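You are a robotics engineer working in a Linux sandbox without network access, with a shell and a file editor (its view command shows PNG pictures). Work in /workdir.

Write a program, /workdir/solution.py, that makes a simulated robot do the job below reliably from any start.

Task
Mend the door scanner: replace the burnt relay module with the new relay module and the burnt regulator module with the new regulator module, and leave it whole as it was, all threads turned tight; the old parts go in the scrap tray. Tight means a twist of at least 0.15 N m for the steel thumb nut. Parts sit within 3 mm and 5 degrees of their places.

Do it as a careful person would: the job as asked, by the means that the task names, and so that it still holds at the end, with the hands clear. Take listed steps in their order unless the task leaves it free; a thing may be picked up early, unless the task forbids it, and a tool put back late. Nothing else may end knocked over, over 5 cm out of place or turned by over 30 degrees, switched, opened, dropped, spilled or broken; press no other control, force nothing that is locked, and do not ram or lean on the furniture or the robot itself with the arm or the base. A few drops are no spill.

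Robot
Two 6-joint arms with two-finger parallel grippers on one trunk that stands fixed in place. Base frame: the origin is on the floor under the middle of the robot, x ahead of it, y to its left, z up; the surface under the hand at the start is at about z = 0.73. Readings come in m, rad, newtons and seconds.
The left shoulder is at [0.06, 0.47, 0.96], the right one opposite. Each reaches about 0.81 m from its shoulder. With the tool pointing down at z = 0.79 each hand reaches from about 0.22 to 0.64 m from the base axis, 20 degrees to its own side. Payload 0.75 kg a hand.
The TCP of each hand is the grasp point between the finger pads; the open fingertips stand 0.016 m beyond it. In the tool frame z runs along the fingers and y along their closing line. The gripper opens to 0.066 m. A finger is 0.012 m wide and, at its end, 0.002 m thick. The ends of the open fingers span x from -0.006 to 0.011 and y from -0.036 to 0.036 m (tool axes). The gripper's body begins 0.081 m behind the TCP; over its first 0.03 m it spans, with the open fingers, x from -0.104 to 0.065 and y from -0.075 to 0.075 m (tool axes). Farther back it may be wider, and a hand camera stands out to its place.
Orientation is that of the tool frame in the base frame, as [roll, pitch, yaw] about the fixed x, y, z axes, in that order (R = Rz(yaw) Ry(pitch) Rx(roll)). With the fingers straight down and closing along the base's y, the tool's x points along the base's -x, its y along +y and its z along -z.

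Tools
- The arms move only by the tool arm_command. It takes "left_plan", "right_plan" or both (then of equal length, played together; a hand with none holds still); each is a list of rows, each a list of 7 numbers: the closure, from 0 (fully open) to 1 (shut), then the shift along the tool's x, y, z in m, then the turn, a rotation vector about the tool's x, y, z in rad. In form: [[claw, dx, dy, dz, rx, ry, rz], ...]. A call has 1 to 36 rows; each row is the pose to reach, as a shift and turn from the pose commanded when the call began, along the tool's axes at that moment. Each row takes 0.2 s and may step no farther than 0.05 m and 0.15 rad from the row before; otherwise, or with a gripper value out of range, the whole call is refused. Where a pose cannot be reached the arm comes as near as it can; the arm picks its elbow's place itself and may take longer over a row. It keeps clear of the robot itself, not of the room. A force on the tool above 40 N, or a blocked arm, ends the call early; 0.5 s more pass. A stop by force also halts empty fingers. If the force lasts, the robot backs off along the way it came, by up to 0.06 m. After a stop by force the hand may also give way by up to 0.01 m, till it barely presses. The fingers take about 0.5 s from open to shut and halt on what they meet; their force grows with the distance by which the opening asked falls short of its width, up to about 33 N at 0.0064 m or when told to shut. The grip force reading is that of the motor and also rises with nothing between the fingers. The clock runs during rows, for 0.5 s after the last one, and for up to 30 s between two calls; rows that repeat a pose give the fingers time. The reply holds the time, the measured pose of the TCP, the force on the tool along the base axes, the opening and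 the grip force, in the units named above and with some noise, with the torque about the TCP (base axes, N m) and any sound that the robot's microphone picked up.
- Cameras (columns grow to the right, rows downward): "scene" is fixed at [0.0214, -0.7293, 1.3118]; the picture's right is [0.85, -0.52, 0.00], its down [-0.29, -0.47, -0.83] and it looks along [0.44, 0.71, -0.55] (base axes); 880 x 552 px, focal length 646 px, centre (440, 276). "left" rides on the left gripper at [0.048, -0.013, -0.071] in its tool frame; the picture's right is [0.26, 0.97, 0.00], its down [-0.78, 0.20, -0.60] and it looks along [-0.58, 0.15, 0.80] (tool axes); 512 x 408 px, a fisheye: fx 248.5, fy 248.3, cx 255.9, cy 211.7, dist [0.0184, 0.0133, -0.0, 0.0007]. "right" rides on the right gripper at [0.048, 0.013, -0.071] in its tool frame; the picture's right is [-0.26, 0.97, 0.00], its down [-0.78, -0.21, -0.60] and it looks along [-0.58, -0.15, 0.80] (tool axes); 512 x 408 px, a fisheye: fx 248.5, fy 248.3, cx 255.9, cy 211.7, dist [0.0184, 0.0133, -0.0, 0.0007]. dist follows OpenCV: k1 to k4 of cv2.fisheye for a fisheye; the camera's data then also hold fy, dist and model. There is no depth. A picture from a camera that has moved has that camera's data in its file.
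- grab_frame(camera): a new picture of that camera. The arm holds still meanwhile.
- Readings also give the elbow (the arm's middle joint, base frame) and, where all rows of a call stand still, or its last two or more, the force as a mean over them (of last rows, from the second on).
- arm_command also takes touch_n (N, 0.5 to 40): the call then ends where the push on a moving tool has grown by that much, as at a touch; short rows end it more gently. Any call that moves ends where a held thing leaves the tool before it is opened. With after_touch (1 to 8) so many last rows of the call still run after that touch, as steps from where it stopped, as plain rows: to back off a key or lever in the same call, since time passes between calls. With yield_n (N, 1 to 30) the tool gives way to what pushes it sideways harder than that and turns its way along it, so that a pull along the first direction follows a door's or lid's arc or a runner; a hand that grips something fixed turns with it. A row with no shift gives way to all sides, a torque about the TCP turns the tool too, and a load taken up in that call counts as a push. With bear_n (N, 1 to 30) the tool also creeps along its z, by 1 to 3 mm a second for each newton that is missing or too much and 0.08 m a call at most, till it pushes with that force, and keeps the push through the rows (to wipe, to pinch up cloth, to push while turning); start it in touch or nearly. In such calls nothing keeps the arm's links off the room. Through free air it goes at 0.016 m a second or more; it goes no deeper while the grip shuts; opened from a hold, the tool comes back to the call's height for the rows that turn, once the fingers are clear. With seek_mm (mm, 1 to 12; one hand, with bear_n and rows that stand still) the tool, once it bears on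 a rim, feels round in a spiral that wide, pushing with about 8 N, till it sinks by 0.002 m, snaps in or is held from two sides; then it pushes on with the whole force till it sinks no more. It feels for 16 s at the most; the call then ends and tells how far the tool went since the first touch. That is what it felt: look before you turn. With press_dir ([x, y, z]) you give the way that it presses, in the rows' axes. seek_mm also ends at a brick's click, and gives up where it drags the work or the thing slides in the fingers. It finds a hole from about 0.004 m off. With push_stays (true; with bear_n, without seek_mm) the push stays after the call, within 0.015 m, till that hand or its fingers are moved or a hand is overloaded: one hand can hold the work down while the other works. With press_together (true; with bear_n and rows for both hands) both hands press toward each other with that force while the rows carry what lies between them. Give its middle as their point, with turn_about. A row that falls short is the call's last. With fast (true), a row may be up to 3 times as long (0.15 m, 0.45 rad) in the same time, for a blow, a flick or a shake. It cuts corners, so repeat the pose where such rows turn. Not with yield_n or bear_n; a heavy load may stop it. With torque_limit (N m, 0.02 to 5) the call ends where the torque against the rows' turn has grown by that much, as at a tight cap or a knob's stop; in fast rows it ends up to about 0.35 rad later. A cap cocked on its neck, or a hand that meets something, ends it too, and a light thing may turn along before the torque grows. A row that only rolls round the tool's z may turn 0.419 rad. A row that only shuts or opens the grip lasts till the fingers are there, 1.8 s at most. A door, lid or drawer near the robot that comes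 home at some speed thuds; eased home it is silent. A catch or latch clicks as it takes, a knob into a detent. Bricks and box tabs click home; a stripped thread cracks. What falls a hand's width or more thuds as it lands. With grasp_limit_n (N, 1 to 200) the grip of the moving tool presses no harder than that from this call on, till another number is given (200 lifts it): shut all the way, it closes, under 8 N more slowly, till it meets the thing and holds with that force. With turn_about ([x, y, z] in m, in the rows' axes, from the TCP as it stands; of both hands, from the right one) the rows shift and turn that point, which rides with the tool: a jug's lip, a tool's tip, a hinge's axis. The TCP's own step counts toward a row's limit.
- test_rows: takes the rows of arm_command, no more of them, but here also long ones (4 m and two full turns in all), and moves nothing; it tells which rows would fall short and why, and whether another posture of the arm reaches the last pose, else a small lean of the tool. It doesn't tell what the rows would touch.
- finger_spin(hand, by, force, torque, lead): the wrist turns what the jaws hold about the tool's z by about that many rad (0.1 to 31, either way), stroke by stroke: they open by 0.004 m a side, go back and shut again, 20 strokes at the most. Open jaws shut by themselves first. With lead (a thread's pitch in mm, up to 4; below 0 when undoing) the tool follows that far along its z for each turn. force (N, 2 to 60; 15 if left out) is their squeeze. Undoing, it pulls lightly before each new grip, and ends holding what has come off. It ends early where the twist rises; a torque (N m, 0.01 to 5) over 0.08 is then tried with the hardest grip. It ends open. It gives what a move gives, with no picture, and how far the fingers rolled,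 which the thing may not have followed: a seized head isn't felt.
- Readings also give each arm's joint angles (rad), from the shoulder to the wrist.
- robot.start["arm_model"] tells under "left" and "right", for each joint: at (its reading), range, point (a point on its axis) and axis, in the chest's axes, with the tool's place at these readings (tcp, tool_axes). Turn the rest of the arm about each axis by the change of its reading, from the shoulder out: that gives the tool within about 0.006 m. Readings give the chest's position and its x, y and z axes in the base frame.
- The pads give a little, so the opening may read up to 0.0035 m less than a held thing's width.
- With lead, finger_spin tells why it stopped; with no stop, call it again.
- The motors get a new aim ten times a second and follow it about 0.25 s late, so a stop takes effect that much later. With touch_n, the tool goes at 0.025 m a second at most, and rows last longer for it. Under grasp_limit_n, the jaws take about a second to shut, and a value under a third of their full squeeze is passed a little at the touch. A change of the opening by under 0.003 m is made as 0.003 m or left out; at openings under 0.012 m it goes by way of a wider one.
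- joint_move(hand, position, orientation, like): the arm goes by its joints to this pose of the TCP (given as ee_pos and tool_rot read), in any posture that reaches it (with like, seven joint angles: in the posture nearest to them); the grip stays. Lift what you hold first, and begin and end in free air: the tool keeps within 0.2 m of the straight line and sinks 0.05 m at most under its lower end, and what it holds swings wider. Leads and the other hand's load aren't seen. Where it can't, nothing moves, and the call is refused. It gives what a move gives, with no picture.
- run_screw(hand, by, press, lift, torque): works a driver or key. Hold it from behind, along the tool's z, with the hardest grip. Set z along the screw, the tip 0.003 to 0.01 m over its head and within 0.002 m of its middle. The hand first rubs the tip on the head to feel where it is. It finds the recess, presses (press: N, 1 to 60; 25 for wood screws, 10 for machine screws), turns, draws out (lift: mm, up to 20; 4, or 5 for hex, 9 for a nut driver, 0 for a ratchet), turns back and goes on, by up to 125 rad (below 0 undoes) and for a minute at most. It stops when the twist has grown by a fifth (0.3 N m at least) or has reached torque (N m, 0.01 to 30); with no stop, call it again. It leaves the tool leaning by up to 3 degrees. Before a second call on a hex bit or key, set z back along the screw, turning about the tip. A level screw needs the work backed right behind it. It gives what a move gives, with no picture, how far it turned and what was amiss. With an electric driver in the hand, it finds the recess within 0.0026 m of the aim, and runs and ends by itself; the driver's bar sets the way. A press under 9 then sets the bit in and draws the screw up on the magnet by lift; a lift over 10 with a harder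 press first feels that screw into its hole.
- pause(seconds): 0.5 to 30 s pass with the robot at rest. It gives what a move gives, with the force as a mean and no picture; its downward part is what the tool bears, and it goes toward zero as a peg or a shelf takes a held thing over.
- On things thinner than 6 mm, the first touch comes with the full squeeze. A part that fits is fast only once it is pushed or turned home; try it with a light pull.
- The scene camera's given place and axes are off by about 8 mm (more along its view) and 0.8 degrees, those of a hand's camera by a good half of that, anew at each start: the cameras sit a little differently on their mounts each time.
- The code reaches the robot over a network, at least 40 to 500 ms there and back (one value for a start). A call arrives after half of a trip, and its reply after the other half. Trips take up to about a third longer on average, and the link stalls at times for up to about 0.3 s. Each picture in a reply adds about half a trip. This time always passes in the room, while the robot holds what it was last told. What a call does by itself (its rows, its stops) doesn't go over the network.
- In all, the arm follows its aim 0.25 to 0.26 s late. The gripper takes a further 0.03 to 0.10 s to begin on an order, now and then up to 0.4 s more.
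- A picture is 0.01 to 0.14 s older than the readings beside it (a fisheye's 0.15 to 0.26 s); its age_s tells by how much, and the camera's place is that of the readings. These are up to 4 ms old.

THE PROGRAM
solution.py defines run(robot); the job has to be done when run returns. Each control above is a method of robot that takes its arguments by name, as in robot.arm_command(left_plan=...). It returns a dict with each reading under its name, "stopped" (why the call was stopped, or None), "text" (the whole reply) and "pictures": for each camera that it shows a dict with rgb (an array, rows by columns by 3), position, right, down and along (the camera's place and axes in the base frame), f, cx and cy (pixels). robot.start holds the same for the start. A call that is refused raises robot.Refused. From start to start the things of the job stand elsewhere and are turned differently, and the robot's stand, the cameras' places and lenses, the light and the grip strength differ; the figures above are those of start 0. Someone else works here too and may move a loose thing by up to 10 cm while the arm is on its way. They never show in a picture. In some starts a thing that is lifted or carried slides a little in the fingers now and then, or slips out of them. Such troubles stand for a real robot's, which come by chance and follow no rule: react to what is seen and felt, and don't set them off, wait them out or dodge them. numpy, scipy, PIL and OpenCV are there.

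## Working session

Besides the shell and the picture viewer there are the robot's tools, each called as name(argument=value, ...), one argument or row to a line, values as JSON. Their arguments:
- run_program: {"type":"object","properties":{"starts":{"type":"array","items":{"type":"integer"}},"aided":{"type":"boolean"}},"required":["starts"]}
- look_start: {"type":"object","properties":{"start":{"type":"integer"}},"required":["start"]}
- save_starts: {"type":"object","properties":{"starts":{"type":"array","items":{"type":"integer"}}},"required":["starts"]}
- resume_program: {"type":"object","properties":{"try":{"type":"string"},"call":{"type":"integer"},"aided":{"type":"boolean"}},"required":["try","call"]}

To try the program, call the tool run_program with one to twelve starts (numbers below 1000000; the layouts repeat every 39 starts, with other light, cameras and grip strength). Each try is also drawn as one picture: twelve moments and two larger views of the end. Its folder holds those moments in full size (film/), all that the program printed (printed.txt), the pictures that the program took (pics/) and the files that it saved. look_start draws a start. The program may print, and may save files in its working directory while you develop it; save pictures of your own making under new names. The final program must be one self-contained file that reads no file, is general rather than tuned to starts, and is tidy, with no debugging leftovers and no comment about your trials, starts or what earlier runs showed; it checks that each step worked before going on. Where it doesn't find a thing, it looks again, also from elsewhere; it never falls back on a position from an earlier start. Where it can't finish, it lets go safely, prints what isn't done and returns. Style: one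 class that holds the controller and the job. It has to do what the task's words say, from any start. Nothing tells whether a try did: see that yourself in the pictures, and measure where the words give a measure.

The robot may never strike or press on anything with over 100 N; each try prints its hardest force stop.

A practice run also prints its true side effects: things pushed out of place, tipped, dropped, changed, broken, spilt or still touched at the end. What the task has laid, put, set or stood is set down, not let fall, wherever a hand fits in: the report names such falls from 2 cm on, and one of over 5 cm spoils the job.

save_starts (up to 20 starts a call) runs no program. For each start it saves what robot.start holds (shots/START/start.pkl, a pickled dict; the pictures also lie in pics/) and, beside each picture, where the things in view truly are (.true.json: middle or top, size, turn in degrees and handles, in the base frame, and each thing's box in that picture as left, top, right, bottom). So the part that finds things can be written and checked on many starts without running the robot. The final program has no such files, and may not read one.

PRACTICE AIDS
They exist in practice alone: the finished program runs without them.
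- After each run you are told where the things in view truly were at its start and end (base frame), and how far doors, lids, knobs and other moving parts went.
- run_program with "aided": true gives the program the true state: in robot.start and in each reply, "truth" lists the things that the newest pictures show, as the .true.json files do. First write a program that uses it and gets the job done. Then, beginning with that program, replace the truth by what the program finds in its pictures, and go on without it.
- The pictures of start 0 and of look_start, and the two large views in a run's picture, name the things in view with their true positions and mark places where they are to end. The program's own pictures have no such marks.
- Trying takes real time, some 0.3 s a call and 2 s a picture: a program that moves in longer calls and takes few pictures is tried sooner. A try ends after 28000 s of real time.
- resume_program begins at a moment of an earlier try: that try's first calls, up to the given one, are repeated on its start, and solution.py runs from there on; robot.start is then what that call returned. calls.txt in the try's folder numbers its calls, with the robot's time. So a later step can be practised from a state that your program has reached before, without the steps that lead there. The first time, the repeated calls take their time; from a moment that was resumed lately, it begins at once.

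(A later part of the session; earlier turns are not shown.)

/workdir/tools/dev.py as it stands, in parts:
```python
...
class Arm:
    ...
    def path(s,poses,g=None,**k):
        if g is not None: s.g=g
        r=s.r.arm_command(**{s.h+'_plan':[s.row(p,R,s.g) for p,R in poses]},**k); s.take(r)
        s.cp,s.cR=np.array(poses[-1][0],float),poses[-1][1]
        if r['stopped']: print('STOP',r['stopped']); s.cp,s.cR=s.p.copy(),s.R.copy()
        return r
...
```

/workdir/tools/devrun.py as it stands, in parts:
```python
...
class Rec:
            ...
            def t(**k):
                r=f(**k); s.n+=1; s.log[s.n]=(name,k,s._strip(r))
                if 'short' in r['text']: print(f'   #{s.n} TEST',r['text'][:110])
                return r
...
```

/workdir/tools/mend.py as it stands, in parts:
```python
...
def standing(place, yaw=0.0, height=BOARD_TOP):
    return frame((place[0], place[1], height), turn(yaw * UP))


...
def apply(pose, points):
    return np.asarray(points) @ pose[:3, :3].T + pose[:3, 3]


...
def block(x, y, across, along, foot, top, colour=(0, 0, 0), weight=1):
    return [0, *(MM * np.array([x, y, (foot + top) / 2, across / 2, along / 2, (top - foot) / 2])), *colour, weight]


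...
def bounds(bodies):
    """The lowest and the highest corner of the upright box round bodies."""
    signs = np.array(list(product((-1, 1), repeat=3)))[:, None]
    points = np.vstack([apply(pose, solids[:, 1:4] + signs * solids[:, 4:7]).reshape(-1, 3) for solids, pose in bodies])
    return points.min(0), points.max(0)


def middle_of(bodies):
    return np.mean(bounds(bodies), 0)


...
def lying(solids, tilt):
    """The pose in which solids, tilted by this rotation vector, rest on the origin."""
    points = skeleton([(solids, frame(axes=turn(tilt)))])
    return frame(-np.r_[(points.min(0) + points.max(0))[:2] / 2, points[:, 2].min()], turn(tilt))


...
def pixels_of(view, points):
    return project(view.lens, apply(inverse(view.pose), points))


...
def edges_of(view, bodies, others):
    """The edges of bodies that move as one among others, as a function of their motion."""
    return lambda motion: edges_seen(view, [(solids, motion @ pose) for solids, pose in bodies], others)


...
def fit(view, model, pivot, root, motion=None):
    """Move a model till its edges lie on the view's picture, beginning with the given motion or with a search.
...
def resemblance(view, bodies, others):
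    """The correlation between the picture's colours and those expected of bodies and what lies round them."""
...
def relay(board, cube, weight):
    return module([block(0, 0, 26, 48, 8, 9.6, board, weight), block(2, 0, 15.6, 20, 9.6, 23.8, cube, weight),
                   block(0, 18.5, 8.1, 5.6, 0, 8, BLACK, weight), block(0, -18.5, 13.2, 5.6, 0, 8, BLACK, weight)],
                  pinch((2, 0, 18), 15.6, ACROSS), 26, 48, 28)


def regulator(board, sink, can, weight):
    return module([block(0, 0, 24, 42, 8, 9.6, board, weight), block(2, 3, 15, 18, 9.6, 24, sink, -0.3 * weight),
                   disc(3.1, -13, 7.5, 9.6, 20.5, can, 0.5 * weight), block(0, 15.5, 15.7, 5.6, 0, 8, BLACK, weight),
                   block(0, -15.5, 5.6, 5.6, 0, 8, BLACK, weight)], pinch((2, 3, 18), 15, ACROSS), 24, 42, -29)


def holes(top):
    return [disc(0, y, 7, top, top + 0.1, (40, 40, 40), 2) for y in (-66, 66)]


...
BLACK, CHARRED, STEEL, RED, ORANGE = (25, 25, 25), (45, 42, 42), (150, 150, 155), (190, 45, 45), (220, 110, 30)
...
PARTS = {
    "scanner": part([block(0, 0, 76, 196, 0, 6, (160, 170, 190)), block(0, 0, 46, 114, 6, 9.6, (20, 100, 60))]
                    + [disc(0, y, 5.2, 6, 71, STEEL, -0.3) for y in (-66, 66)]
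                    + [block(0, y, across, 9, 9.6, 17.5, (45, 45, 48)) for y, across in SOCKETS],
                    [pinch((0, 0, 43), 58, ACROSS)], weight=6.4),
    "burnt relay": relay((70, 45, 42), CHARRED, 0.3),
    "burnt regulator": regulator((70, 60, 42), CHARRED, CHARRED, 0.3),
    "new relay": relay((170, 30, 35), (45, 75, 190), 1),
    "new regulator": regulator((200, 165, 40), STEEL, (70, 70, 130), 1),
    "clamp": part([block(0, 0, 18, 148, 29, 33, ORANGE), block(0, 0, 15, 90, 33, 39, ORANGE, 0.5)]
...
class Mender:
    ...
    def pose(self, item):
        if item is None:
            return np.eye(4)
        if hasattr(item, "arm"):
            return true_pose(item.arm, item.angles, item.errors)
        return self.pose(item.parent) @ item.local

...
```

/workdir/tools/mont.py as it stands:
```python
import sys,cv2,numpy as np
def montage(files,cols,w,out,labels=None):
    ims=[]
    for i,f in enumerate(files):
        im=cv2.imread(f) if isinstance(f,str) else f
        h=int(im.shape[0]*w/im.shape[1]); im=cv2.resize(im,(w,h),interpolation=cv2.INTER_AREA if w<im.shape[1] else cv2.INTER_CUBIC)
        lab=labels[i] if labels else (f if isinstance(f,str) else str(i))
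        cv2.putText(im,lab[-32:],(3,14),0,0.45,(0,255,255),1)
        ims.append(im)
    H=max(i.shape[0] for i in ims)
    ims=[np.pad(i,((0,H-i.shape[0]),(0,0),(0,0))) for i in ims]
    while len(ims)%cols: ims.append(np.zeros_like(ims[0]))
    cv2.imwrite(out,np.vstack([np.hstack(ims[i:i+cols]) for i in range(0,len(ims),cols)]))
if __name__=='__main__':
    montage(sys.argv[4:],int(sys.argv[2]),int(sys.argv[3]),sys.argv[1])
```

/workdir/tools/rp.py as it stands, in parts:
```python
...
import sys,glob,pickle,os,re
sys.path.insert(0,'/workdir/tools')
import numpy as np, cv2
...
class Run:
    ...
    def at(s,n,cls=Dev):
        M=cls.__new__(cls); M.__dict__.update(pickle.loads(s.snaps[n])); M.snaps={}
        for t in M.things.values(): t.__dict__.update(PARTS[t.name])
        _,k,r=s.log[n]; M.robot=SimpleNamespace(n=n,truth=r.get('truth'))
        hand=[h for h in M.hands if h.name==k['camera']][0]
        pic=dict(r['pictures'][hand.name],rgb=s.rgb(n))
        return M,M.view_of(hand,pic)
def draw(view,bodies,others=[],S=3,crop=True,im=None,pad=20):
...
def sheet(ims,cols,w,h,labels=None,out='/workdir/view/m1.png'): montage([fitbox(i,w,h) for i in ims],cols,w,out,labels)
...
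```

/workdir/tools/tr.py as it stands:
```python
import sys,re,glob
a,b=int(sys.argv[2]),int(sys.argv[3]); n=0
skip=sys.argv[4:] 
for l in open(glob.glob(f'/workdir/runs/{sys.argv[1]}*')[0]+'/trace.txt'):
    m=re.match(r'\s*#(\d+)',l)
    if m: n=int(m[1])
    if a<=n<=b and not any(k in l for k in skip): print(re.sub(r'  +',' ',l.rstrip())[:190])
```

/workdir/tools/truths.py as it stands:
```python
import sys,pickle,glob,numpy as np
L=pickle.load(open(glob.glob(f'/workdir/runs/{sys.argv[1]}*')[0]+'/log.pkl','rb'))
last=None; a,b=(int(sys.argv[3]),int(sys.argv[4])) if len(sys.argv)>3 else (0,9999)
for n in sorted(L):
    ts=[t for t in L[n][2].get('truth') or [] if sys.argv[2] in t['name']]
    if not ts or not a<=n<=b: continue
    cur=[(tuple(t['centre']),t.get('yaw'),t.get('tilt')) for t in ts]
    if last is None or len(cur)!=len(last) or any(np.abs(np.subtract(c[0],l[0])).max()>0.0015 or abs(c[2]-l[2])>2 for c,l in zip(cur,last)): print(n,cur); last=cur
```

```bash
cd /workdir && python tools/tr.py 038_start57 476 545 | cut -c1-210 | head -90; cat tools/insp.py
```

```text
#477 match scanner 0.46 (372.3,-0.3,0.5|0.5,t0) err[-2.8 -2.3 0.5] dyaw 0.4 tilt 0
#477 set_down right burnt relay (377.9,-234.6,4.0|0.4,t0)
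#478 INJECT drop burnt relay at (373.2,29.9,84.2|0.9,t0) row 8 of 13
 #479 HEARD thud
Trouble: the burnt relay was DROPPED
#480 free_hands
#480 lose burnt relay
#481 grip r 18 () -> 18.0
#483 grip l 57 () -> 56.9
#492 look_over right [ 380. -211. 844.] 0.17 0
#494 guesses burnt relay 5.3s 0.49(580.2,-216.1,26.7|38.7,t179) 0.49(580.2,-216.1,26.7|-146.5,t179) 0.40(341.7,-324.2,-2.8|-0.1,t1) 0.38(340.0,-325.2,-0.7|-179.4,t0)
#494 inspect burnt relay (580.2,-216.1,26.7|38.7,t179)
#494 look_over right [ 580. -216. 756.] 0.072 -1.2
#497 look_over right [ 580. -216. 756.] 0.072 1.2
#499 guesses burnt relay 5.8s 0.40(564.1,-276.6,24.6|179.2,t138) 0.40(564.8,-276.6,24.3|2.5,t137) 0.29(598.9,-253.0,12.2|177.0,t27) 0.28(567.2,-276.7,29.1|-0.2,t1)
#499 trial 0.02 0.04 r0.79 r0.88 misfit 0.0 (564.1,-276.6,24.6|179.2,t138)
#499 trial 0.03 0.00 r0.77 r0.87 misfit 0.1 (564.8,-276.6,24.3|2.5,t137)
#499 trial 0.09 0.06 r0.49 r0.74 misfit 2.6 (598.9,-253.0,12.2|177.0,t27)
#499 trial 0.16 0.05 r0.43 r0.65 misfit 0.0 (567.2,-276.7,29.1|-0.2,t1)
#499 guesses burnt relay 5.5s 0.41(595.8,-255.7,10.6|-179.9,t29) 0.40(596.5,-255.5,11.6|-0.8,t28) 0.40(601.5,-255.8,-2.6|179.9,t3) 0.39(596.5,-274.6,10.7|-180.0,t29)
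#499 trial 0.05 0.05 r0.43 r0.77 misfit 0.4 (595.8,-255.7,10.6|-179.9,t29)
#499 trial 0.04 0.05 r0.46 r0.75 misfit 1.6 (596.5,-255.5,11.6|-0.8,t28)
#499 trial 0.10 0.04 r0.41 r0.72 misfit 3.0 (601.5,-255.8,-2.6|179.9,t3)
#499 trial 0.04 0.04 r0.43 r0.75 misfit 0.5 (596.5,-274.6,10.7|-180.0,t29)
#499 inspected burnt relay False (380.0,-211.2,90.7|0.5,t1) None err[ 0.8 -61.2 90.6] dyaw -0.5 tilt 0
#499 look_over right [ 380. -211. 844.] 0.17 2
#501 guesses burnt relay 5.2s 0.34(343.0,-303.8,30.2|0.0,t1) 0.33(343.3,-303.9,30.2|180.0,t0) 0.30(338.5,-326.6,-0.1|179.9,t0) 0.29(338.5,-299.3,23.7|-6.3,t180)
#501 look_over right [ 380. -211. 844.] 0.17 -2
#504 guesses burnt relay 5.4s 0.36(337.5,-321.8,0.7|-0.0,t0) 0.34(337.2,-317.0,24.3|-60.4,t180) 0.34(337.6,-321.9,0.7|179.9,t0) 0.33(248.9,-399.5,1.7|-179.6,t1)
#504 look_over left [380. 160.] 0.17 0
#508 guesses burnt relay 4.4s 0.37(477.6,109.4,84.7|63.2,t179) 0.35(240.0,-52.5,-4.1|179.8,t1) 0.34(243.1,-58.2,24.0|-83.1,t179) 0.34(477.6,110.0,84.2|136.7,t179)
#508 look_over right [ 380. -160.] 0.17 0
#511 guesses burnt relay 5.0s 0.52(542.2,-159.8,55.9|-88.5,t178) 0.52(542.0,-159.8,55.7|83.2,t178) 0.44(582.3,-273.3,25.7|8.7,t179) 0.40(546.1,-159.1,32.1|-76.7,t1)
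#511 inspect burnt relay (542.2,-159.8,55.9|-88.5,t178)
#511 look_over right [ 542. -160. 785.] 0.104 -1.2
#513 look_over right [ 542. -160. 785.] 0.104 1.2
#515 guesses burnt relay 4.5s 0.39(571.3,-158.8,18.1|-90.4,t77) 0.37(564.6,-160.7,24.0|179.9,t138) 0.36(565.1,-160.8,24.5|0.3,t137) 0.35(571.1,-158.1,19.5|89.9,t78)
#515 trial 0.12 0.04 r0.67 r0.77 misfit 3.7 (571.3,-158.8,18.1|-90.4,t77)
#515 trial 0.05 0.04 r0.73 r0.79 misfit 0.3 (564.6,-160.7,24.0|179.9,t138)
#515 trial 0.04 0.06 r0.71 r0.78 misfit 0.0 (565.1,-160.8,24.5|0.3,t137)
#515 trial 0.10 0.15 r0.63 r0.72 misfit 2.3 (571.1,-158.1,19.5|89.9,t78)
#515 guesses burnt relay 5.0s 0.43(567.1,-170.5,24.1|-179.3,t138) 0.42(567.0,-170.5,23.9|1.7,t137) 0.40(566.1,-166.0,48.4|-0.9,t0) 0.38(549.9,-165.9,34.7|178.7,t48)
#515 trial 0.06 0.08 r0.72 r0.81 misfit 0.3 (567.1,-170.5,24.1|-179.3,t138)
#515 trial 0.04 0.04 r0.71 r0.80 misfit 0.5 (567.0,-170.5,23.9|1.7,t137)
#515 trial 0.12 0.09 r0.46 r0.70 misfit 9.5 (566.1,-166.0,48.4|-0.9,t0)
#515 trial 0.11 0.06 r0.48 r0.62 misfit 0.0 (549.9,-165.9,34.7|178.7,t48)
#515 inspected burnt relay False (380.0,-211.2,90.7|0.5,t1) None err[ 0.8 -61.2 90.6] dyaw -0.5 tilt 0
#515 look_over left [360. 340.] 0.17 0
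#519 guesses burnt relay 4.3s 0.42(337.2,228.0,26.7|-135.3,t2) 0.42(337.2,228.1,27.2|45.6,t3) 0.36(239.2,178.2,21.4|-17.2,t178) 0.34(239.2,178.1,21.6|165.7,t179)
#519 look_over right [ 360. -340.] 0.17 0
#522 guesses burnt relay 4.7s 0.65(377.9,-154.2,0.8|0.4,t0) 0.53(377.5,-154.2,0.5|-179.8,t0) 0.35(469.0,-567.6,-1.6|-89.7,t1) 0.34(469.0,-567.6,-1.6|90.2,t1)
#522 inspect burnt relay (377.9,-154.2,0.8|0.4,t0)
#522 look_over right [ 378. -154. 754.] 0.07 -1.2
#524 look_over right [ 378. -154. 754.] 0.07 1.2
#526 guesses burnt relay 5.6s 0.38(335.4,-215.7,23.5|136.2,t179) 0.38(346.6,-214.7,16.5|149.5,t96) 0.37(335.8,-215.7,23.1|44.6,t180) 0.37(353.9,-217.7,18.3|-148.7,t76)
#526 trial 0.06 0.02 r0.67 r0.70 misfit 0.4 (335.4,-215.7,23.5|136.2,t179)
#526 trial 0.06 0.02 r0.71 r0.78 misfit 0.0 (346.6,-214.7,16.5|149.5,t96)
#526 trial 0.06 0.00 r0.68 r0.71 misfit 0.8 (335.8,-215.7,23.1|44.6,t180)
#526 trial 0.08 0.05 r0.66 r0.63 misfit 3.3 (353.9,-217.7,18.3|-148.7,t76)
#526 guesses burnt relay 5.3s 0.54(377.7,-153.0,0.7|1.4,t1) 0.51(375.5,-153.9,32.4|-174.6,t138) 0.50(379.3,-153.2,0.2|-178.8,t2) 0.48(376.7,-152.3,24.3|145.3,t175)
#526 trial 0.35 0.14 r0.31 r0.69 misfit 0.6 (377.7,-153.0,0.7|1.5,t1)
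#526 trial 0.28 0.16 r0.35 r0.73 misfit 7.5 (375.4,-154.2,32.3|-172.9,t139)
#526 trial 0.41 0.06 r0.35 r0.69 misfit 3.0 (379.5,-153.6,-1.0|-177.6,t5)
#526 trial 0.30 0.09 r0.24 r0.65 misfit 0.2 (376.6,-152.3,25.1|164.8,t174)
#526 inspected burnt relay False (380.0,-211.2,90.7|0.5,t1) None err[ 0.8 -61.2 90.6] dyaw -0.5 tilt 0
#526 look_over left [500. 200.] 0.17 0
#529 guesses burnt relay 4.7s 0.49(382.0,3.2,54.5|17.0,t179) 0.47(383.0,-3.6,30.7|-179.6,t1) 0.45(382.7,-4.1,32.3|-0.0,t1) 0.39(382.7,3.0,55.1|57.3,t179)
#529 inspect burnt relay (382.0,3.2,54.5|17.0,t179)
#529 look_over left [382. 3. 784.] 0.099 -1.2
#531 look_over left [382. 3. 784.] 0.099 1.2
#533 guesses burnt relay 5.6s 0.45(378.4,-29.8,28.4|176.2,t140) 0.44(365.0,-2.7,54.1|5.1,t139) 0.42(370.0,-24.4,55.2|177.4,t137) 0.42(369.6,-34.0,42.0|-177.8,t33)
#533 trial 0.31 0.22 r0.62 r0.60 misfit 0.0 (374.1,-28.0,38.2|169.6,t139)
#533 trial 0.31 0.08 r0.60 r0.50 misfit 3.2 (364.5,-2.6,55.9|4.7,t139)
#533 trial 0.25 0.03 r0.60 r0.48 misfit 0.0 (370.3,-25.0,53.4|176.0,t135)
#533 trial 0.27 0.03 r0.63 r0.53 misfit 0.0 (370.2,-34.1,40.6|-177.5,t33)
#533 guesses burnt relay 5.6s 0.48(379.5,-5.7,39.4|-1.4,t29) 0.47(378.0,-16.6,28.7|-0.5,t1) 0.47(380.4,-7.2,43.9|178.5,t36) 0.46(378.7,-16.6,28.8|-179.5,t1)
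#533 trial 0.32 0.03 r0.49 r0.65 misfit 0.0 (379.7,-5.5,38.6|-2.7,t30)
#533 trial 0.30 0.08 r0.51 r0.61 misfit 0.0 (378.0,-15.6,30.6|-1.8,t3)
#533 trial 0.26 0.07 r0.51 r0.70 misfit 0.0 (380.8,-6.7,44.7|177.9,t37)
#533 trial 0.32 0.09 r0.53 r0.59 misfit 0.0 (378.9,-16.1,29.7|-179.1,t1)
#533 inspected burnt relay False (380.0,-211.2,90.7|0.5,t1) None err[ 0.8 -61.2 90.6] dyaw -0.5 tilt 0
#533 look_over right [ 500. -200.] 0.17 0
#537 guesses burnt relay 4.9s 0.39(384.0,-57.1,50.7|120.8,t178) 0.37(385.4,-52.7,19.4|-179.8,t1) 0.35(383.9,-51.0,27.9|-0.2,t1) 0.33(372.4,28.1,20.6|0.6,t1)
#537 look_over left [280. 100.] 0.17 0
#540 guesses burnt relay 4.5s 0.60(364.1,-14.6,26.5|14.2,t2) 0.47(359.1,-6.1,52.2|15.0,t178) 0.46(364.3,-15.0,27.9|-165.5,t0) 0.46(359.5,-5.7,51.4|169.8,t178)
#540 inspect burnt relay (364.1,-14.6,26.5|14.2,t2)
#540 look_over right [364. -15. 779.] 0.098 -1.2
#544 look_over right [364. -15. 779.] 0.098 1.2
import sys,glob,re
for pat in sys.argv[1:]:
  for d in sorted(glob.glob(f'/workdir/runs/{pat}*')):
    try: L=open(d+'/trace.txt').read().split('\n')
    except Exception: continue
    tr=[]; last=None
    for l in L:
        if ' guesses ' in l and not tr and 'ins' not in (last or ''): g=l
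        if ' inspect ' in l: tr=[]; first=re.search(r's (\d\.\d\d)\(',g)[1]; last='ins'
        m=re.search(r'trial (\S+) (\S+) r(\S+) r(\S+) misfit (\S+)',l)
        if m: tr.append([float(x) for x in m.groups()])
        if 'inspected' in l:
            last=None
            sc=lambda t:(sum(x*(x>=.2) for x in t[:2])+t[2]+t[3])/4-t[4]/100
            b=max(tr,key=sc,default=None); tr=[]
            m=re.search(r'inspected (.*) (True|False) .*?(err\[.*?\]|T-|$)',l)
            print(d.split('/')[-1],m[1],m[2],'first',first,b and round(sc(b),2),b,re.sub(' +',' ',m[3]))
```

```bash
cd /workdir && grep -H "INJECT drop burnt" runs/*/trace.txt | cut -c1-140; cat > tools/bench.py <<'X'
"""bench.py: score of a thing at a given pose over frames"""
import sys
sys.path.insert(0,'/workdir/tools')
from rp import *
def bench(R,name,pose,a,b,solids=None,show=False,maxn=40):
    out=[]; ims=[]
    for n in [n for n in sorted(R.files) if a<=n<=b and n in R.snaps]:
        M,v=R.at(n); M.quiet=True; M.say=lambda *a:None; t=M.things[name]
        if solids is not None: t.solids=solids
        c=apply(pose,np.mean(bounds([(t.solids,np.eye(4))]),0))
        px=pixels_of(v,c[None])[0]
        if np.linalg.norm(v.pose[:3,3]-c)>0.36 or not(20<px[0]<490 and 20<px[1]<388) or not v.clear[int(px[1]),int(px[0])]: continue
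        bodies,others=M.bodies(t,pose),M.others(t)
        motion,share,_=fit(v,edges_of(v,bodies,others),middle_of(bodies),np.diag([0.004,0.004,0.002,0.03,0.03,0.05]))
        if share is None: continue
        out.append((n,share,resemblance(v,M.bodies(t,motion@pose),others),np.linalg.norm(v.pose[:3,3]-c)))
        if show: ims.append(draw(v,M.bodies(t,motion@pose),others))
        if len(out)>=maxn: break
    if show: sheet(ims[:12],4,384,300,[str(o[0]) for o in out[:12]])
    return np.array(out)
X
cat > /tmp/t.py <<'X'
from bench import *
np.set_printoptions(precision=2,suppress=True)
R=Run('038_start57'); pose=standing((0.3779,-0.153),0.01)
for b,c in (((70,45,42),CHARRED),((85,68,65),(60,58,58)),((105,80,78),(60,58,58)),((115,85,82),(55,53,53))):
    o=bench(R,'burnt relay',pose,490,900,relay(b,c,0.3)['solids'],show=True,maxn=16)
    print(b,c,o[:,1].mean(),o[:,2].mean()); print(o.T)
X
PYTHONPATH=tools python /tmp/t.py
```

```text
runs/038_start42/trace.txt:#486   INJECT drop burnt regulator at (368.5,-28.3,77.8|2.8,t0) row 2 of 8
runs/038_start57/trace.txt:#478   INJECT drop burnt relay at (373.2,29.9,84.2|0.9,t0) row 8 of 13Traceback (most recent call last):
  File "/tmp/t.py", line 1, in <module>
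    from bench import *
  File "/workdir/tools/bench.py", line 4, in <module>
    from rp import *
  File "/workdir/tools/rp.py", line 4, in <module>
    import numpy as np, cv2
ModuleNotFoundError: No module named 'cv2'
```

```bash
cd /workdir && echo $PYTHONPATH && cat > py <<'X'
#!/bin/sh
PYTHONPATH=/workdir/tools:$PYTHONPATH exec python -W ignore "$@"
X
chmod +x py && ./py /tmp/t.py
```

```text
(70, 45, 42) (45, 42, 42) 0.3756123945787295 0.5290310136042535
[[492.   494.   501.   504.   511.   513.   522.   524.   526.   531.   533.   546.   548.   550.   552.   560.  ]
 [  0.65   0.36   0.05   0.15   0.3    0.54   0.53   0.14   0.33   0.47   0.54   0.57   0.62   0.07   0.34   0.33]
 [  0.67   0.45  -0.34  -0.12   0.52   0.48   0.79   0.49   0.69   0.77   0.82   0.86   0.83   0.5    0.7    0.35]
 [  0.29   0.25   0.25   0.26   0.24   0.24   0.31   0.15   0.15   0.23   0.27   0.24   0.28   0.15   0.15   0.24]]
(85, 68, 65) (60, 58, 58) 0.48752948318677863 0.5393797801807523
[[492.   494.   501.   504.   511.   513.   522.   524.   526.   531.   533.   546.   548.   550.   552.   560.  ]
 [  0.82   0.53   0.08   0.21   0.43   0.69   0.7    0.24   0.39   0.53   0.59   0.62   0.74   0.31   0.44   0.5 ]
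 [  0.72   0.5   -0.36  -0.07   0.54   0.53   0.82   0.51   0.67   0.73   0.79   0.82   0.82   0.54   0.68   0.39]
 [  0.29   0.25   0.25   0.26   0.24   0.24   0.31   0.15   0.15   0.23   0.27   0.24   0.28   0.15   0.15   0.24]]
(105, 80, 78) (60, 58, 58) 0.5252649126911448 0.5376358670182526
[[492.   494.   501.   504.   511.   513.   522.   524.   526.   531.   533.   546.   548.   550.   552.   560.  ]
 [  0.83   0.64   0.19   0.27   0.59   0.76   0.72   0.27   0.47   0.48   0.51   0.61   0.71   0.25   0.47   0.62]
 [  0.75   0.56  -0.36  -0.03   0.55   0.54   0.83   0.42   0.69   0.71   0.78   0.8    0.81   0.44   0.67   0.44]
 [  0.29   0.25   0.25   0.26   0.24   0.24   0.31   0.15   0.15   0.23   0.27   0.24   0.28   0.15   0.15   0.24]]
(115, 85, 82) (55, 53, 53) 0.5231938681482174 0.5341852792771533
[[492.   494.   501.   504.   511.   513.   522.   524.   526.   531.   533.   546.   548.   550.   552.   560.  ]
 [  0.8    0.64   0.18   0.26   0.6    0.77   0.72   0.27   0.46   0.45   0.48   0.61   0.66   0.43   0.45   0.6 ]
 [  0.75   0.58  -0.35  -0.02   0.55   0.53   0.83   0.42   0.69   0.71   0.77   0.79   0.81   0.35   0.68   0.47]
 [  0.29   0.25   0.25   0.26   0.24   0.24   0.31   0.15   0.15   0.23   0.27   0.24   0.28   0.15   0.15   0.24]]
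```

View /workdir/view/m1.png

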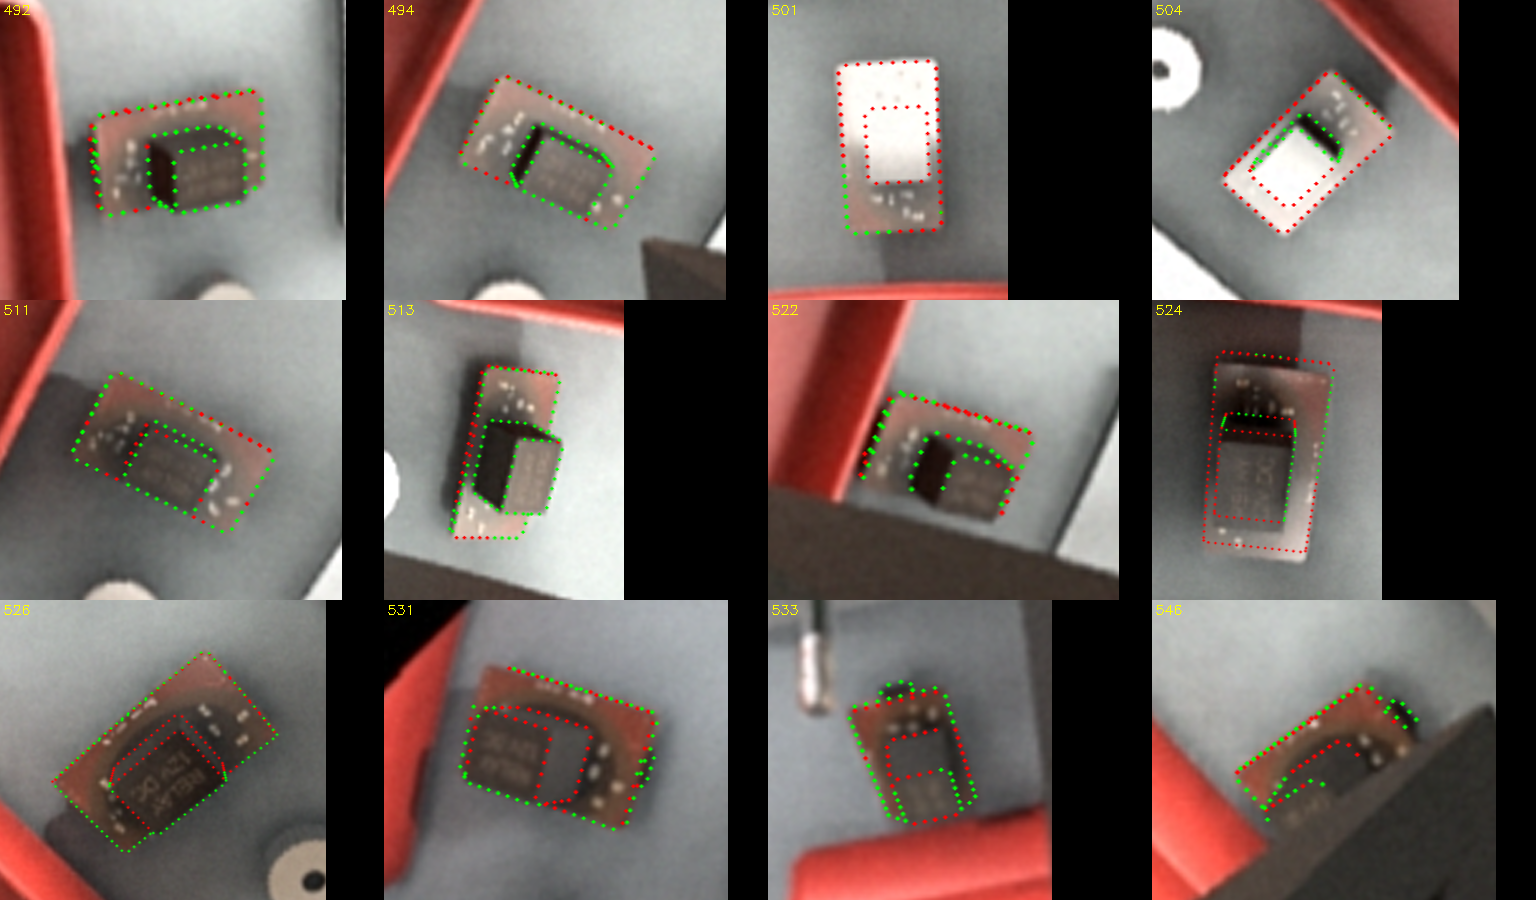

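```bash
cd /workdir && cat > /tmp/t.py <<'X'
from bench import *
np.set_printoptions(precision=2,suppress=True)
R=Run('038_start57'); pose=standing((0.3779,-0.153),0.01)
for b,c,w,soot in (((105,80,78),(60,58,58),0.3,1),((115,80,75),(55,53,53),0.3,1),((105,80,78),(60,58,58),-0.3,1)):
    S=relay(b,c,w)['solids']
    if soot: S=np.vstack([S,block(1,0,22,32,9.6,9.7,c,0)])
    o=bench(R,'burnt relay',pose,490,900,S,show=True,maxn=16)
    print(b,c,o[:,1].mean(),o[:,2].mean()); print(o.T[:3])
X
./py /tmp/t.py; python tools/tr.py 038_start42 486 530 | cut -c1-200 | head -40
```

```text
(105, 80, 78) (60, 58, 58) 0.5901481689062993 0.541312170564197
[[492.   494.   501.   504.   511.   513.   522.   524.   526.   531.   533.   546.   548.   550.   552.   560.  ]
 [  0.82   0.55   0.25   0.19   0.61   0.69   0.67   0.39   0.66   0.64   0.63   0.77   0.83   0.42   0.63   0.69]
 [  0.74   0.54  -0.36  -0.02   0.56   0.56   0.82   0.39   0.7    0.74   0.8    0.82   0.83   0.4    0.7    0.43]]
(115, 80, 75) (55, 53, 53) 0.5645983004265209 0.5459106219932437
[[492.   494.   501.   504.   511.   513.   522.   524.   526.   531.   533.   546.   548.   550.   552.   560.  ]
 [  0.75   0.53   0.23   0.18   0.6    0.67   0.61   0.39   0.65   0.62   0.6    0.77   0.78   0.41   0.62   0.63]
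 [  0.73   0.53  -0.32  -0.02   0.57   0.55   0.82   0.39   0.7    0.76   0.81   0.83   0.84   0.4    0.7    0.44]]
(105, 80, 78) (60, 58, 58) 0.8558252423789607 0.5397479196544737
[[492.   494.   501.   504.   511.   513.   522.   524.   526.   531.   533.   546.   548.   550.   552.   560.  ]
 [  0.9    0.92   0.83   0.92   0.88   0.95   0.9    0.91   0.89   0.84   0.67   0.74   0.75   0.9    0.82   0.87]
 [  0.74   0.53  -0.37  -0.03   0.56   0.55   0.83   0.39   0.7    0.74   0.8    0.82   0.83   0.4    0.7    0.43]]
#486 INJECT drop burnt regulator at (368.5,-28.3,77.8|2.8,t0) row 2 of 8
Trouble: the burnt regulator was DROPPED
#488 free_hands
#488 lose burnt regulator
#489 grip r 18 () -> 18.0
#491 grip l 57 () -> 57.4
#500 look_over right [ 356. -129. 833.] 0.17 0
#502 guesses burnt regulator 7.9s 0.58(311.7,-143.4,-3.1|-56.5,t1) 0.55(302.6,-126.1,13.6|119.8,t94) 0.53(301.7,-125.9,12.6|-58.8,t95) 0.52(379.6,-183.1,21.5|117.8,t179)
#502 inspect burnt regulator (311.7,-143.4,-3.1|-56.5,t1)
#502 look_over right [ 312. -143. 750.] 0.068 -1.2
#504 look_over right [ 312. -143. 750.] 0.068 1.2
#506 guesses burnt regulator 5.5s 0.61(300.4,-126.3,12.8|127.3,t95) 0.59(309.0,-137.7,-2.7|-57.3,t4) 0.59(300.5,-126.4,13.3|-52.0,t95) 0.58(303.5,-133.1,-0.0|-53.2,t47)
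#506 trial 0.60 0.24 r0.67 r0.56 misfit 2.4 (300.0,-125.7,11.1|126.6,t95)
#506 trial 0.49 0.23 r0.72 r0.59 misfit 6.9 (307.8,-136.7,-6.1|-56.6,t3)
#506 trial 0.54 0.33 r0.66 r0.58 misfit 1.7 (300.1,-125.6,11.9|-52.8,t96)
#506 trial 0.49 0.22 r0.73 r0.64 misfit 8.3 (303.7,-133.4,-0.5|-55.0,t47)
#506 guesses burnt regulator 6.1s 0.62(299.1,-124.9,14.0|-52.6,t100) 0.50(299.2,-125.3,13.3|128.9,t99) 0.46(369.7,-30.3,11.7|-176.4,t5) 0.46(307.4,-134.7,19.3|-154.0,t77)
#506 trial 0.68 0.68 r0.59 r0.56 misfit 0.3 (299.5,-124.6,13.9|-54.7,t100)
#506 trial 0.44 0.33 r0.62 r0.55 misfit 0.9 (299.5,-125.0,13.2|128.1,t100)
#506 trial 0.33 0.00 r0.00 r0.61 misfit 0.0 (369.6,-30.3,11.4|-176.1,t6)
#506 trial 0.31 0.21 r0.52 r0.55 misfit 3.4 (308.1,-135.0,16.1|-154.1,t78)
#506 inspected burnt regulator True (299.5,-124.6,13.9|-54.7,t100) None err[0.3 0.7 0.8] dyaw 0.3 tilt 100
#506 look_over right [ 328. -315. 741.] 0.13 0
#508 see r scrap tray: ok 0.58 d[ 0. 0.2 -0.1][ 0. 0. -0.] (328.3,-314.6,0.0|-0.1,t0) err[-0.7 0.4 0. ] dyaw -0.1 tilt 0
#512 plan burnt regulator 4 goals 0.2s right w42 o62 grasp[4.3 0. 6.3] at(302.6,-129.0,8.6|123.3,t139) goal(328.3,-345.2,5.8|-90.1,t13) hand(328.3,-350.8,10.9|89.9,t134)
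#512 pick burnt regulator
#515 see r burnt regulator: ok 0.73 d[-0.1 -0.7 -0.8][-0.2 0.1 -0. ] (299.5,-125.0,13.5|-54.9,t100) err[0.2 0.2 0.3] dyaw 0.1 tilt 100
#517 see r burnt regulator: ok 0.76 d[-0.1 -0.1 -0.3][-0.1 -0. 0. ] (299.4,-125.1,13.2|-55.0,t100) err[0.2 0.2 0.1] dyaw 0.0 tilt 100
#520 settle r 3 calls miss[ 0.5 -0.4 -1. ][-0.1 -0.4 -0.1]
#525 settle r 5 calls miss[ 0.4 -0.3 0.1][ 0.3 -0.1 -0.1]
#526 grip r 0 () -> 40.8
#526 set_down right burnt regulator (328.3,-345.2,5.8|-90.1,t13)
#530 see r burnt regulator: ok 0.67 d[ 0. -0.4 -0.4][-0.5 -0. -0. ] (327.4,-344.0,48.3|-90.3,t13) err[-1.6 0.3 0. ] dyaw -0.3 tilt 14
```

```bash
cd /workdir && cat > /tmp/t.py <<'X'
from bench import *
import os
np.set_printoptions(precision=2,suppress=True)
SOOT=block(1,0,22,32,9.6,9.7,(60,58,58),0)
V={'burnt relay':[PARTS['burnt relay']['solids'],np.vstack([relay((100,75,72),(60,58,58),0.3)['solids'],SOOT])],
   'burnt regulator':[PARTS['burnt regulator']['solids'],regulator((85,75,55),(35,35,35),(60,58,58),0.3)['solids'],np.vstack([regulator((85,75,55),(35,35,35),(60,58,58),0.3)['solids'],block(1,0,20,30,9.6,9.7,(60,58,58),0)])],
   'new relay':[PARTS['new relay']['solids'],relay((155,55,65),(65,95,195),1)['solids']],
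   'new regulator':[PARTS['new regulator']['solids'],regulator((170,150,55),(135,142,150),(63,72,123),1)['solids']]}
res={k:[] for k in V}; ims=[]
for rn in ['037_start%d'%i for i in (40,41,43,44,45,46,47,48,49,50,51)]:
    R=Run(rn)
    for n in sorted(R.files):
        if n not in R.snaps: continue
        st=pickle.loads(R.snaps[n])
        for name in V:
            t=st['things'][name]
            if t.lost or t.parent is st['scanner']: continue
            held=hasattr(t.parent,'arm')
            if not held and n%3: continue
            M,v=R.at(n); t=M.things[name]; pose=M.pose(t); px=pixels_of(v,pose[None,:3,3])[0]
            if np.linalg.norm(v.pose[:3,3]-pose[:3,3])>0.28 or not(20<px[0]<490 and 20<px[1]<388) or not (held or v.clear[int(px[1]),int(px[0])]): continue
            if held and t.parent.name!=v.hand.name: continue
            row=[held]
            for S in V[name]:
                t.solids=S; bodies,others=M.bodies(t,pose),M.others(t)
                motion,share,_=fit(v,edges_of(v,bodies,others),middle_of(bodies),np.diag([0.002,0.002,0.002,0.03,0.03,0.05]))
                row+=[share or 0,resemblance(v,M.bodies(t,motion@pose),others)]
            res[name].append(row)
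            if name=='burnt regulator' and len(ims)<12 and (not held or n%2): ims.append(draw(v,M.bodies(t,motion@pose),others))
for k,r in res.items():
    r=np.array(r)
    for h in (0,1):
        x=r[r[:,0]==h][:,1:]; print(k,'held' if h else 'lying',len(x),'mean',x.mean(0),'p10',np.percentile(x,10,axis=0))
sheet(ims,4,384,300)
X
time ./py /tmp/t.py
```

```text
burnt relay lying 53 mean [0.54 0.63 0.6  0.66] p10 [0.43 0.41 0.5  0.5 ]
burnt relay held 22 mean [0.42 0.56 0.54 0.61] p10 [0.31 0.45 0.4  0.5 ]
burnt regulator lying 22 mean [0.69 0.71 0.69 0.72 0.7  0.73] p10 [0.59 0.65 0.59 0.66 0.6  0.67]
burnt regulator held 22 mean [0.5  0.46 0.53 0.5  0.52 0.5 ] p10 [0.28 0.41 0.33 0.44 0.28 0.45]
new relay lying 49 mean [0.91 0.74 0.91 0.76] p10 [0.85 0.58 0.85 0.6 ]
new relay held 37 mean [0.93 0.84 0.92 0.8 ] p10 [0.88 0.8  0.87 0.76]
new regulator lying 47 mean [0.86 0.74 0.86 0.74] p10 [0.74 0.55 0.74 0.55]
new regulator held 33 mean [0.82 0.66 0.82 0.64] p10 [0.73 0.5  0.73 0.49]
real	1m22.934s
user	2m18.711s
sys	0m0.838s
```

```bash
cd /workdir && python tools/tr.py 038_start42 660 760 | cut -c1-200 | head -70; python tools/truths.py 038_start42 cover 670 690 | head -5
```

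```text
#661 settle r 3 calls miss[-0.2 -0.1 0.3][0.2 0. 0.1]
#662 grip r 0 () -> 57.2
#662 slip_on right cover (0.0,0.0,-735.0|0.0,t0)
#663 INJECT drop cover at (491.7,-110.0,76.9|-0.4,t1) row 5 of 11
Trouble: the cover was DROPPED
#665 free_hands
#665 lose cover
#666 grip r 18 () -> 18.0
#673 look_over right [347. -22. 852.] 0.17 0
#676 guesses cover 2.7s 0.31(351.6,-22.3,76.6|2.9,t1) 0.26(516.3,-100.2,29.3|-0.5,t87) 0.22(513.5,-158.8,31.7|0.7,t88) 0.21(547.8,-159.5,54.6|66.0,t179)
#676 look_over right [347. -22. 852.] 0.17 2
#678 guesses cover 2.6s 0.39(223.4,-107.0,51.2|6.0,t172) 0.31(353.2,-13.5,80.2|2.9,t7) 0.20(357.5,10.2,11.7|2.7,t5) 0.19(194.6,-105.4,31.0|-0.4,t96)
#678 look_over right [347. -22. 852.] 0.17 -2
#681 guesses cover 2.7s 0.28(65.2,138.9,33.2|-0.7,t95) 0.25(94.1,156.5,52.3|102.4,t179) 0.21(383.0,3.9,11.1|3.2,t15) 0.20(92.5,6.0,51.7|94.9,t179)
#681 look_over left [380. 160.] 0.17 0
#685 guesses cover 2.3s 0.27(551.2,-81.8,55.0|48.0,t177) 0.25(516.6,-72.1,33.1|-2.4,t91) 0.23(518.7,-158.6,30.9|0.1,t91) 0.23(365.3,-2.7,17.2|3.6,t4)
#685 look_over right [ 380. -160.] 0.17 0
#688 guesses cover 2.4s 0.29(362.7,-20.3,-1.3|4.2,t6) 0.25(561.0,-288.2,85.8|119.6,t176) 0.18(515.3,69.2,30.1|0.3,t99) 0.18(552.6,76.3,48.3|34.4,t173)
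#688 look_over left [360. 340.] 0.17 0
#691 guesses cover 2.5s 0.41(371.9,403.0,53.9|103.7,t180) 0.40(372.5,371.4,32.0|89.1,t93) 0.28(547.1,232.8,91.1|71.8,t91) 0.28(544.6,322.2,54.4|-19.6,t179)
#691 look_over right [ 360. -340.] 0.17 0
#694 guesses cover 2.4s 0.46(547.0,-161.0,54.4|-126.3,t179) 0.43(512.1,-166.0,32.0|-3.5,t88) 0.29(578.5,-360.1,53.5|-22.9,t178) 0.28(553.1,-382.1,33.2|49.6,t93)
#694 inspect cover (547.0,-161.0,54.4|-126.3,t179)
#694 look_over right [ 547. -161. 768.] 0.134 -1.2
#697 look_over right [ 547. -161. 768.] 0.134 1.2
#699 guesses cover 4.3s 0.33(555.7,-70.0,92.2|4.6,t86) 0.22(583.5,-187.1,76.6|-83.5,t70) 0.20(580.0,-0.9,119.7|0.0,t138) 0.16(579.4,-141.0,17.9|0.2,t38)
#699 trial 0.23 0.03 r0.42 r0.12 misfit 15.0 (555.5,-70.1,93.1|5.1,t86)
#699 trial 0.08 0.02 r0.37 r0.07 misfit 5.5 (583.5,-187.1,76.6|-83.5,t70)
#699 trial 0.20 0.17 r0.35 r0.00 misfit 17.3 (580.0,-0.9,119.7|0.0,t138)
#699 trial 0.11 0.13 r0.23 r0.10 misfit 4.1 (579.4,-141.0,17.9|0.2,t38)
#699 guesses cover 4.1s 0.50(447.8,-327.5,62.8|4.5,t138) 0.47(460.3,-327.3,54.9|171.6,t176) 0.45(432.7,-321.5,33.7|1.0,t94) 0.40(374.3,-359.7,71.6|91.8,t103)
#699 trial 0.19 0.05 r0.00 r0.81 misfit 0.5 (447.8,-327.5,62.8|4.5,t138)
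#699 trial 0.21 0.02 r0.00 r0.73 misfit 4.6 (460.4,-326.9,54.9|-168.8,t176)
#699 trial 0.18 0.04 r0.00 r0.75 misfit 1.7 (432.7,-321.5,33.7|1.0,t94)
#699 trial 0.14 0.00 r0.00 r0.64 misfit 2.7 (374.3,-359.7,71.6|91.8,t103)
#699 inspected cover False (347.2,-22.0,83.5|2.4,t0) None err[-110.8 72.9 83.6] dyaw 34.4 tilt 180
#699 look_over left [500. 200.] 0.17 0
#703 guesses cover 2.5s 0.44(405.0,85.7,64.4|1.8,t5) 0.36(396.7,64.6,33.0|2.4,t5) 0.33(360.8,-1.7,22.6|1.0,t12) 0.29(386.5,39.2,-0.4|1.1,t6)
#703 look_over right [ 500. -200.] 0.17 0
#706 guesses cover 2.8s 0.29(375.2,-14.8,0.4|0.9,t11) 0.25(393.3,-83.4,28.2|4.8,t8) 0.23(403.8,-116.0,62.2|6.2,t21) 0.04(378.5,2.7,20.2|4.3,t5)
#706 look_over left [280. 100.] 0.17 0
#709 guesses cover 2.5s 0.64(410.2,-66.5,55.1|80.6,t178) 0.54(388.4,-51.4,26.1|-16.3,t87) 0.31(501.2,-78.8,30.1|-4.2,t82) 0.29(354.1,-6.4,83.9|1.6,t19)
#709 inspect cover (410.2,-66.5,55.1|80.6,t178)
#709 look_over right [411. -66. 769.] 0.146 -1.2
#713 look_over right [411. -66. 769.] 0.146 1.2
#715 guesses cover 5.1s 0.25(267.6,88.5,24.7|0.7,t52) 0.24(376.8,-21.1,-3.7|3.2,t8) 0.24(349.2,-13.0,88.6|4.4,t21) 0.21(536.3,-15.7,31.9|3.9,t91)
#715 trial 0.51 0.00 r0.01 r0.00 misfit 1.1 (268.1,87.9,24.9|0.6,t52)
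#715 trial 0.27 0.05 r0.18 r0.18 misfit 15.5 (379.9,-20.7,-5.4|3.1,t7)
#715 trial 0.23 0.03 r0.23 r0.57 misfit 19.4 (349.1,-12.7,88.4|4.6,t21)
#715 trial 0.17 0.41 r0.18 r0.20 misfit 18.1 (542.4,-11.7,35.4|4.5,t95)
#715 guesses cover 4.0s 0.44(246.5,-200.4,53.7|-76.7,t180) 0.42(222.6,-223.7,31.5|-1.1,t89) 0.38(369.3,4.6,-3.1|3.3,t4) 0.36(361.1,-42.0,87.2|2.6,t6)
#715 trial 0.15 0.62 r-0.01 r0.73 misfit 2.0 (260.8,-183.6,63.6|-23.0,t159)
#715 trial 0.10 0.08 r-0.12 r0.76 misfit 0.3 (222.6,-223.7,31.5|-1.1,t89)
#715 trial 0.28 0.05 r-0.02 r0.40 misfit inf (369.3,5.4,-3.8|3.2,t4)
#715 trial 0.25 0.02 r0.15 r0.47 misfit 17.8 (361.2,-42.3,86.6|2.5,t6)
#715 inspected cover False (347.2,-22.0,83.5|2.4,t0) None err[-110.8 72.9 83.6] dyaw 34.4 tilt 180
#715 look_over right [ 280. -100.] 0.17 0
#717 guesses cover 2.4s 0.31(332.9,-48.4,50.2|1.8,t4) 0.26(532.0,-237.2,54.0|-122.9,t179) 0.23(495.2,-235.9,30.5|0.3,t92) 0.23(494.5,82.4,30.9|1.9,t98)
#717 look_over left [380. 160.] 0.17 2
#721 guesses cover 2.5s 0.19(91.1,62.6,54.5|55.5,t179) 0.19(379.7,0.4,5.6|-5.5,t4) 0.17(60.5,-99.5,33.5|-0.4,t94) 0.16(63.0,-163.8,34.6|-0.9,t93)
#721 look_over right [ 380. -160.] 0.17 2
#725 guesses cover 2.6s 0.40(558.8,-105.7,52.5|-7.3,t173) 0.26(93.0,-216.5,52.0|2.4,t178) 0.24(235.0,-189.2,68.4|-0.3,t93) 0.22(394.2,-422.0,61.6|88.6,t91)
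#725 look_over left [360. 340.] 0.17 2
#728 guesses cover 2.4s 0.31(227.3,23.6,54.6|-28.4,t179) 0.30(288.1,23.6,34.3|0.3,t94) 0.18(200.7,25.6,32.4|-0.5,t96) 0.17(94.6,93.4,51.4|-6.5,t178)
#728 look_over right [ 360. -340.] 0.17 2
#731 guesses cover 2.3s 0.44(223.6,-305.2,52.3|27.7,t178) 0.40(379.3,-505.7,56.2|117.2,t178) 0.36(232.3,-319.8,69.9|-0.6,t94) 0.16(94.6,-312.8,54.9|20.8,t174)
#731 look_over left [500. 200.] 0.17 2
#735 guesses cover 2.4s 0.39(322.2,-23.7,118.6|-0.4,t158) 0.38(246.7,-89.6,54.9|45.5,t174) 0.32(307.0,-29.3,82.0|3.9,t72) 0.23(222.4,-85.4,32.1|0.8,t91)
#735 look_over right [ 500. -200.] 0.17 2
#740 guesses cover 2.7s 0.33(448.1,-406.4,89.2|115.9,t175) 0.24(426.6,-466.9,56.6|84.7,t178) 0.11(381.8,-12.5,-0.4|3.4,t10) 0.09(455.3,-432.9,65.7|89.7,t96)
670 [((0.458, -0.095, 0.768), -122.0, 180)]
```

```bash
cd /workdir && cat > /tmp/t.py <<'X'
from bench import *
np.set_printoptions(precision=2,suppress=True)
R=Run('038_start42'); 
W=(215,215,205)
top=[block(0, 0, 44, 90, 54, 54.1, (35, 60, 100))] + holes(54)
hollow=[block(0,0,58,170,52,54,W)]+[block(x,0,2,170,0,52,W) for x in(-28,28)]+[block(0,y,58,2,0,52,W) for y in(-84,84)]
V={'solid':[block(0,0,58,170,0,54,W)]+top,
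   'decal':[block(0,0,58,170,0,54,W),block(0,0,54,166,-0.1,0,(150,145,130))]+top,
   'hollow':hollow+top,
   'hollowdark':hollow+[block(0,0,54,166,51.9,52,(130,130,120))]+top}
pose=standing((0.458,-0.095),np.radians(-32))@lying(np.array(V['solid']),(0,np.pi,0))
for k,S in V.items():
    o=bench(R,'cover',pose,670,900,np.array(S,float),show=True,maxn=14)
    print(k,o[:,1].mean(),o[:,2].mean()); print(o.T[:3])
X
./py /tmp/t.py
```

```text
solid 0.821573221399578 0.4063492587634495
[[676.   678.   688.   697.   706.   713.   715.   725.   759.   761.   771.   780.   789.   791.  ]
 [  0.79   0.72   0.85   0.88   0.79   1.     0.64   0.92   0.78   0.72   0.84   0.88   0.79   0.9 ]
 [  0.51   0.59   0.28   0.29   0.48   0.32   0.33   0.35   0.51   0.58   0.31   0.3    0.49   0.35]]
decal 0.5725591331454132 0.46072775551251005
[[676.   678.   688.   697.   706.   713.   715.   725.   759.   761.   771.   780.   789.   791.  ]
 [  0.53   0.5    0.66   0.62   0.58   0.68   0.45   0.58   0.5    0.51   0.6    0.62   0.54   0.65]
 [  0.55   0.63   0.39   0.35   0.5    0.4    0.41   0.37   0.56   0.62   0.43   0.36   0.49   0.38]]
hollow 0.6218476463046335 0.4235453541789736
[[676.   678.   688.   697.   706.   713.   715.   725.   759.   761.   771.   780.   789.   791.  ]
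 [  0.59   0.59   0.59   0.72   0.57   0.66   0.56   0.66   0.58   0.54   0.58   0.72   0.58   0.75]
 [  0.53   0.61   0.3    0.33   0.49   0.3    0.34   0.3    0.53   0.61   0.33   0.33   0.51   0.42]]
hollowdark 0.5844161199397713 0.45949798822402954
[[676.   678.   688.   697.   706.   713.   715.   725.   759.   761.   771.   780.   789.   791.  ]
 [  0.55   0.5    0.64   0.63   0.54   0.66   0.49   0.69   0.53   0.46   0.64   0.61   0.58   0.65]
 [  0.55   0.63   0.4    0.33   0.49   0.41   0.43   0.4    0.56   0.62   0.43   0.35   0.48   0.36]]
```

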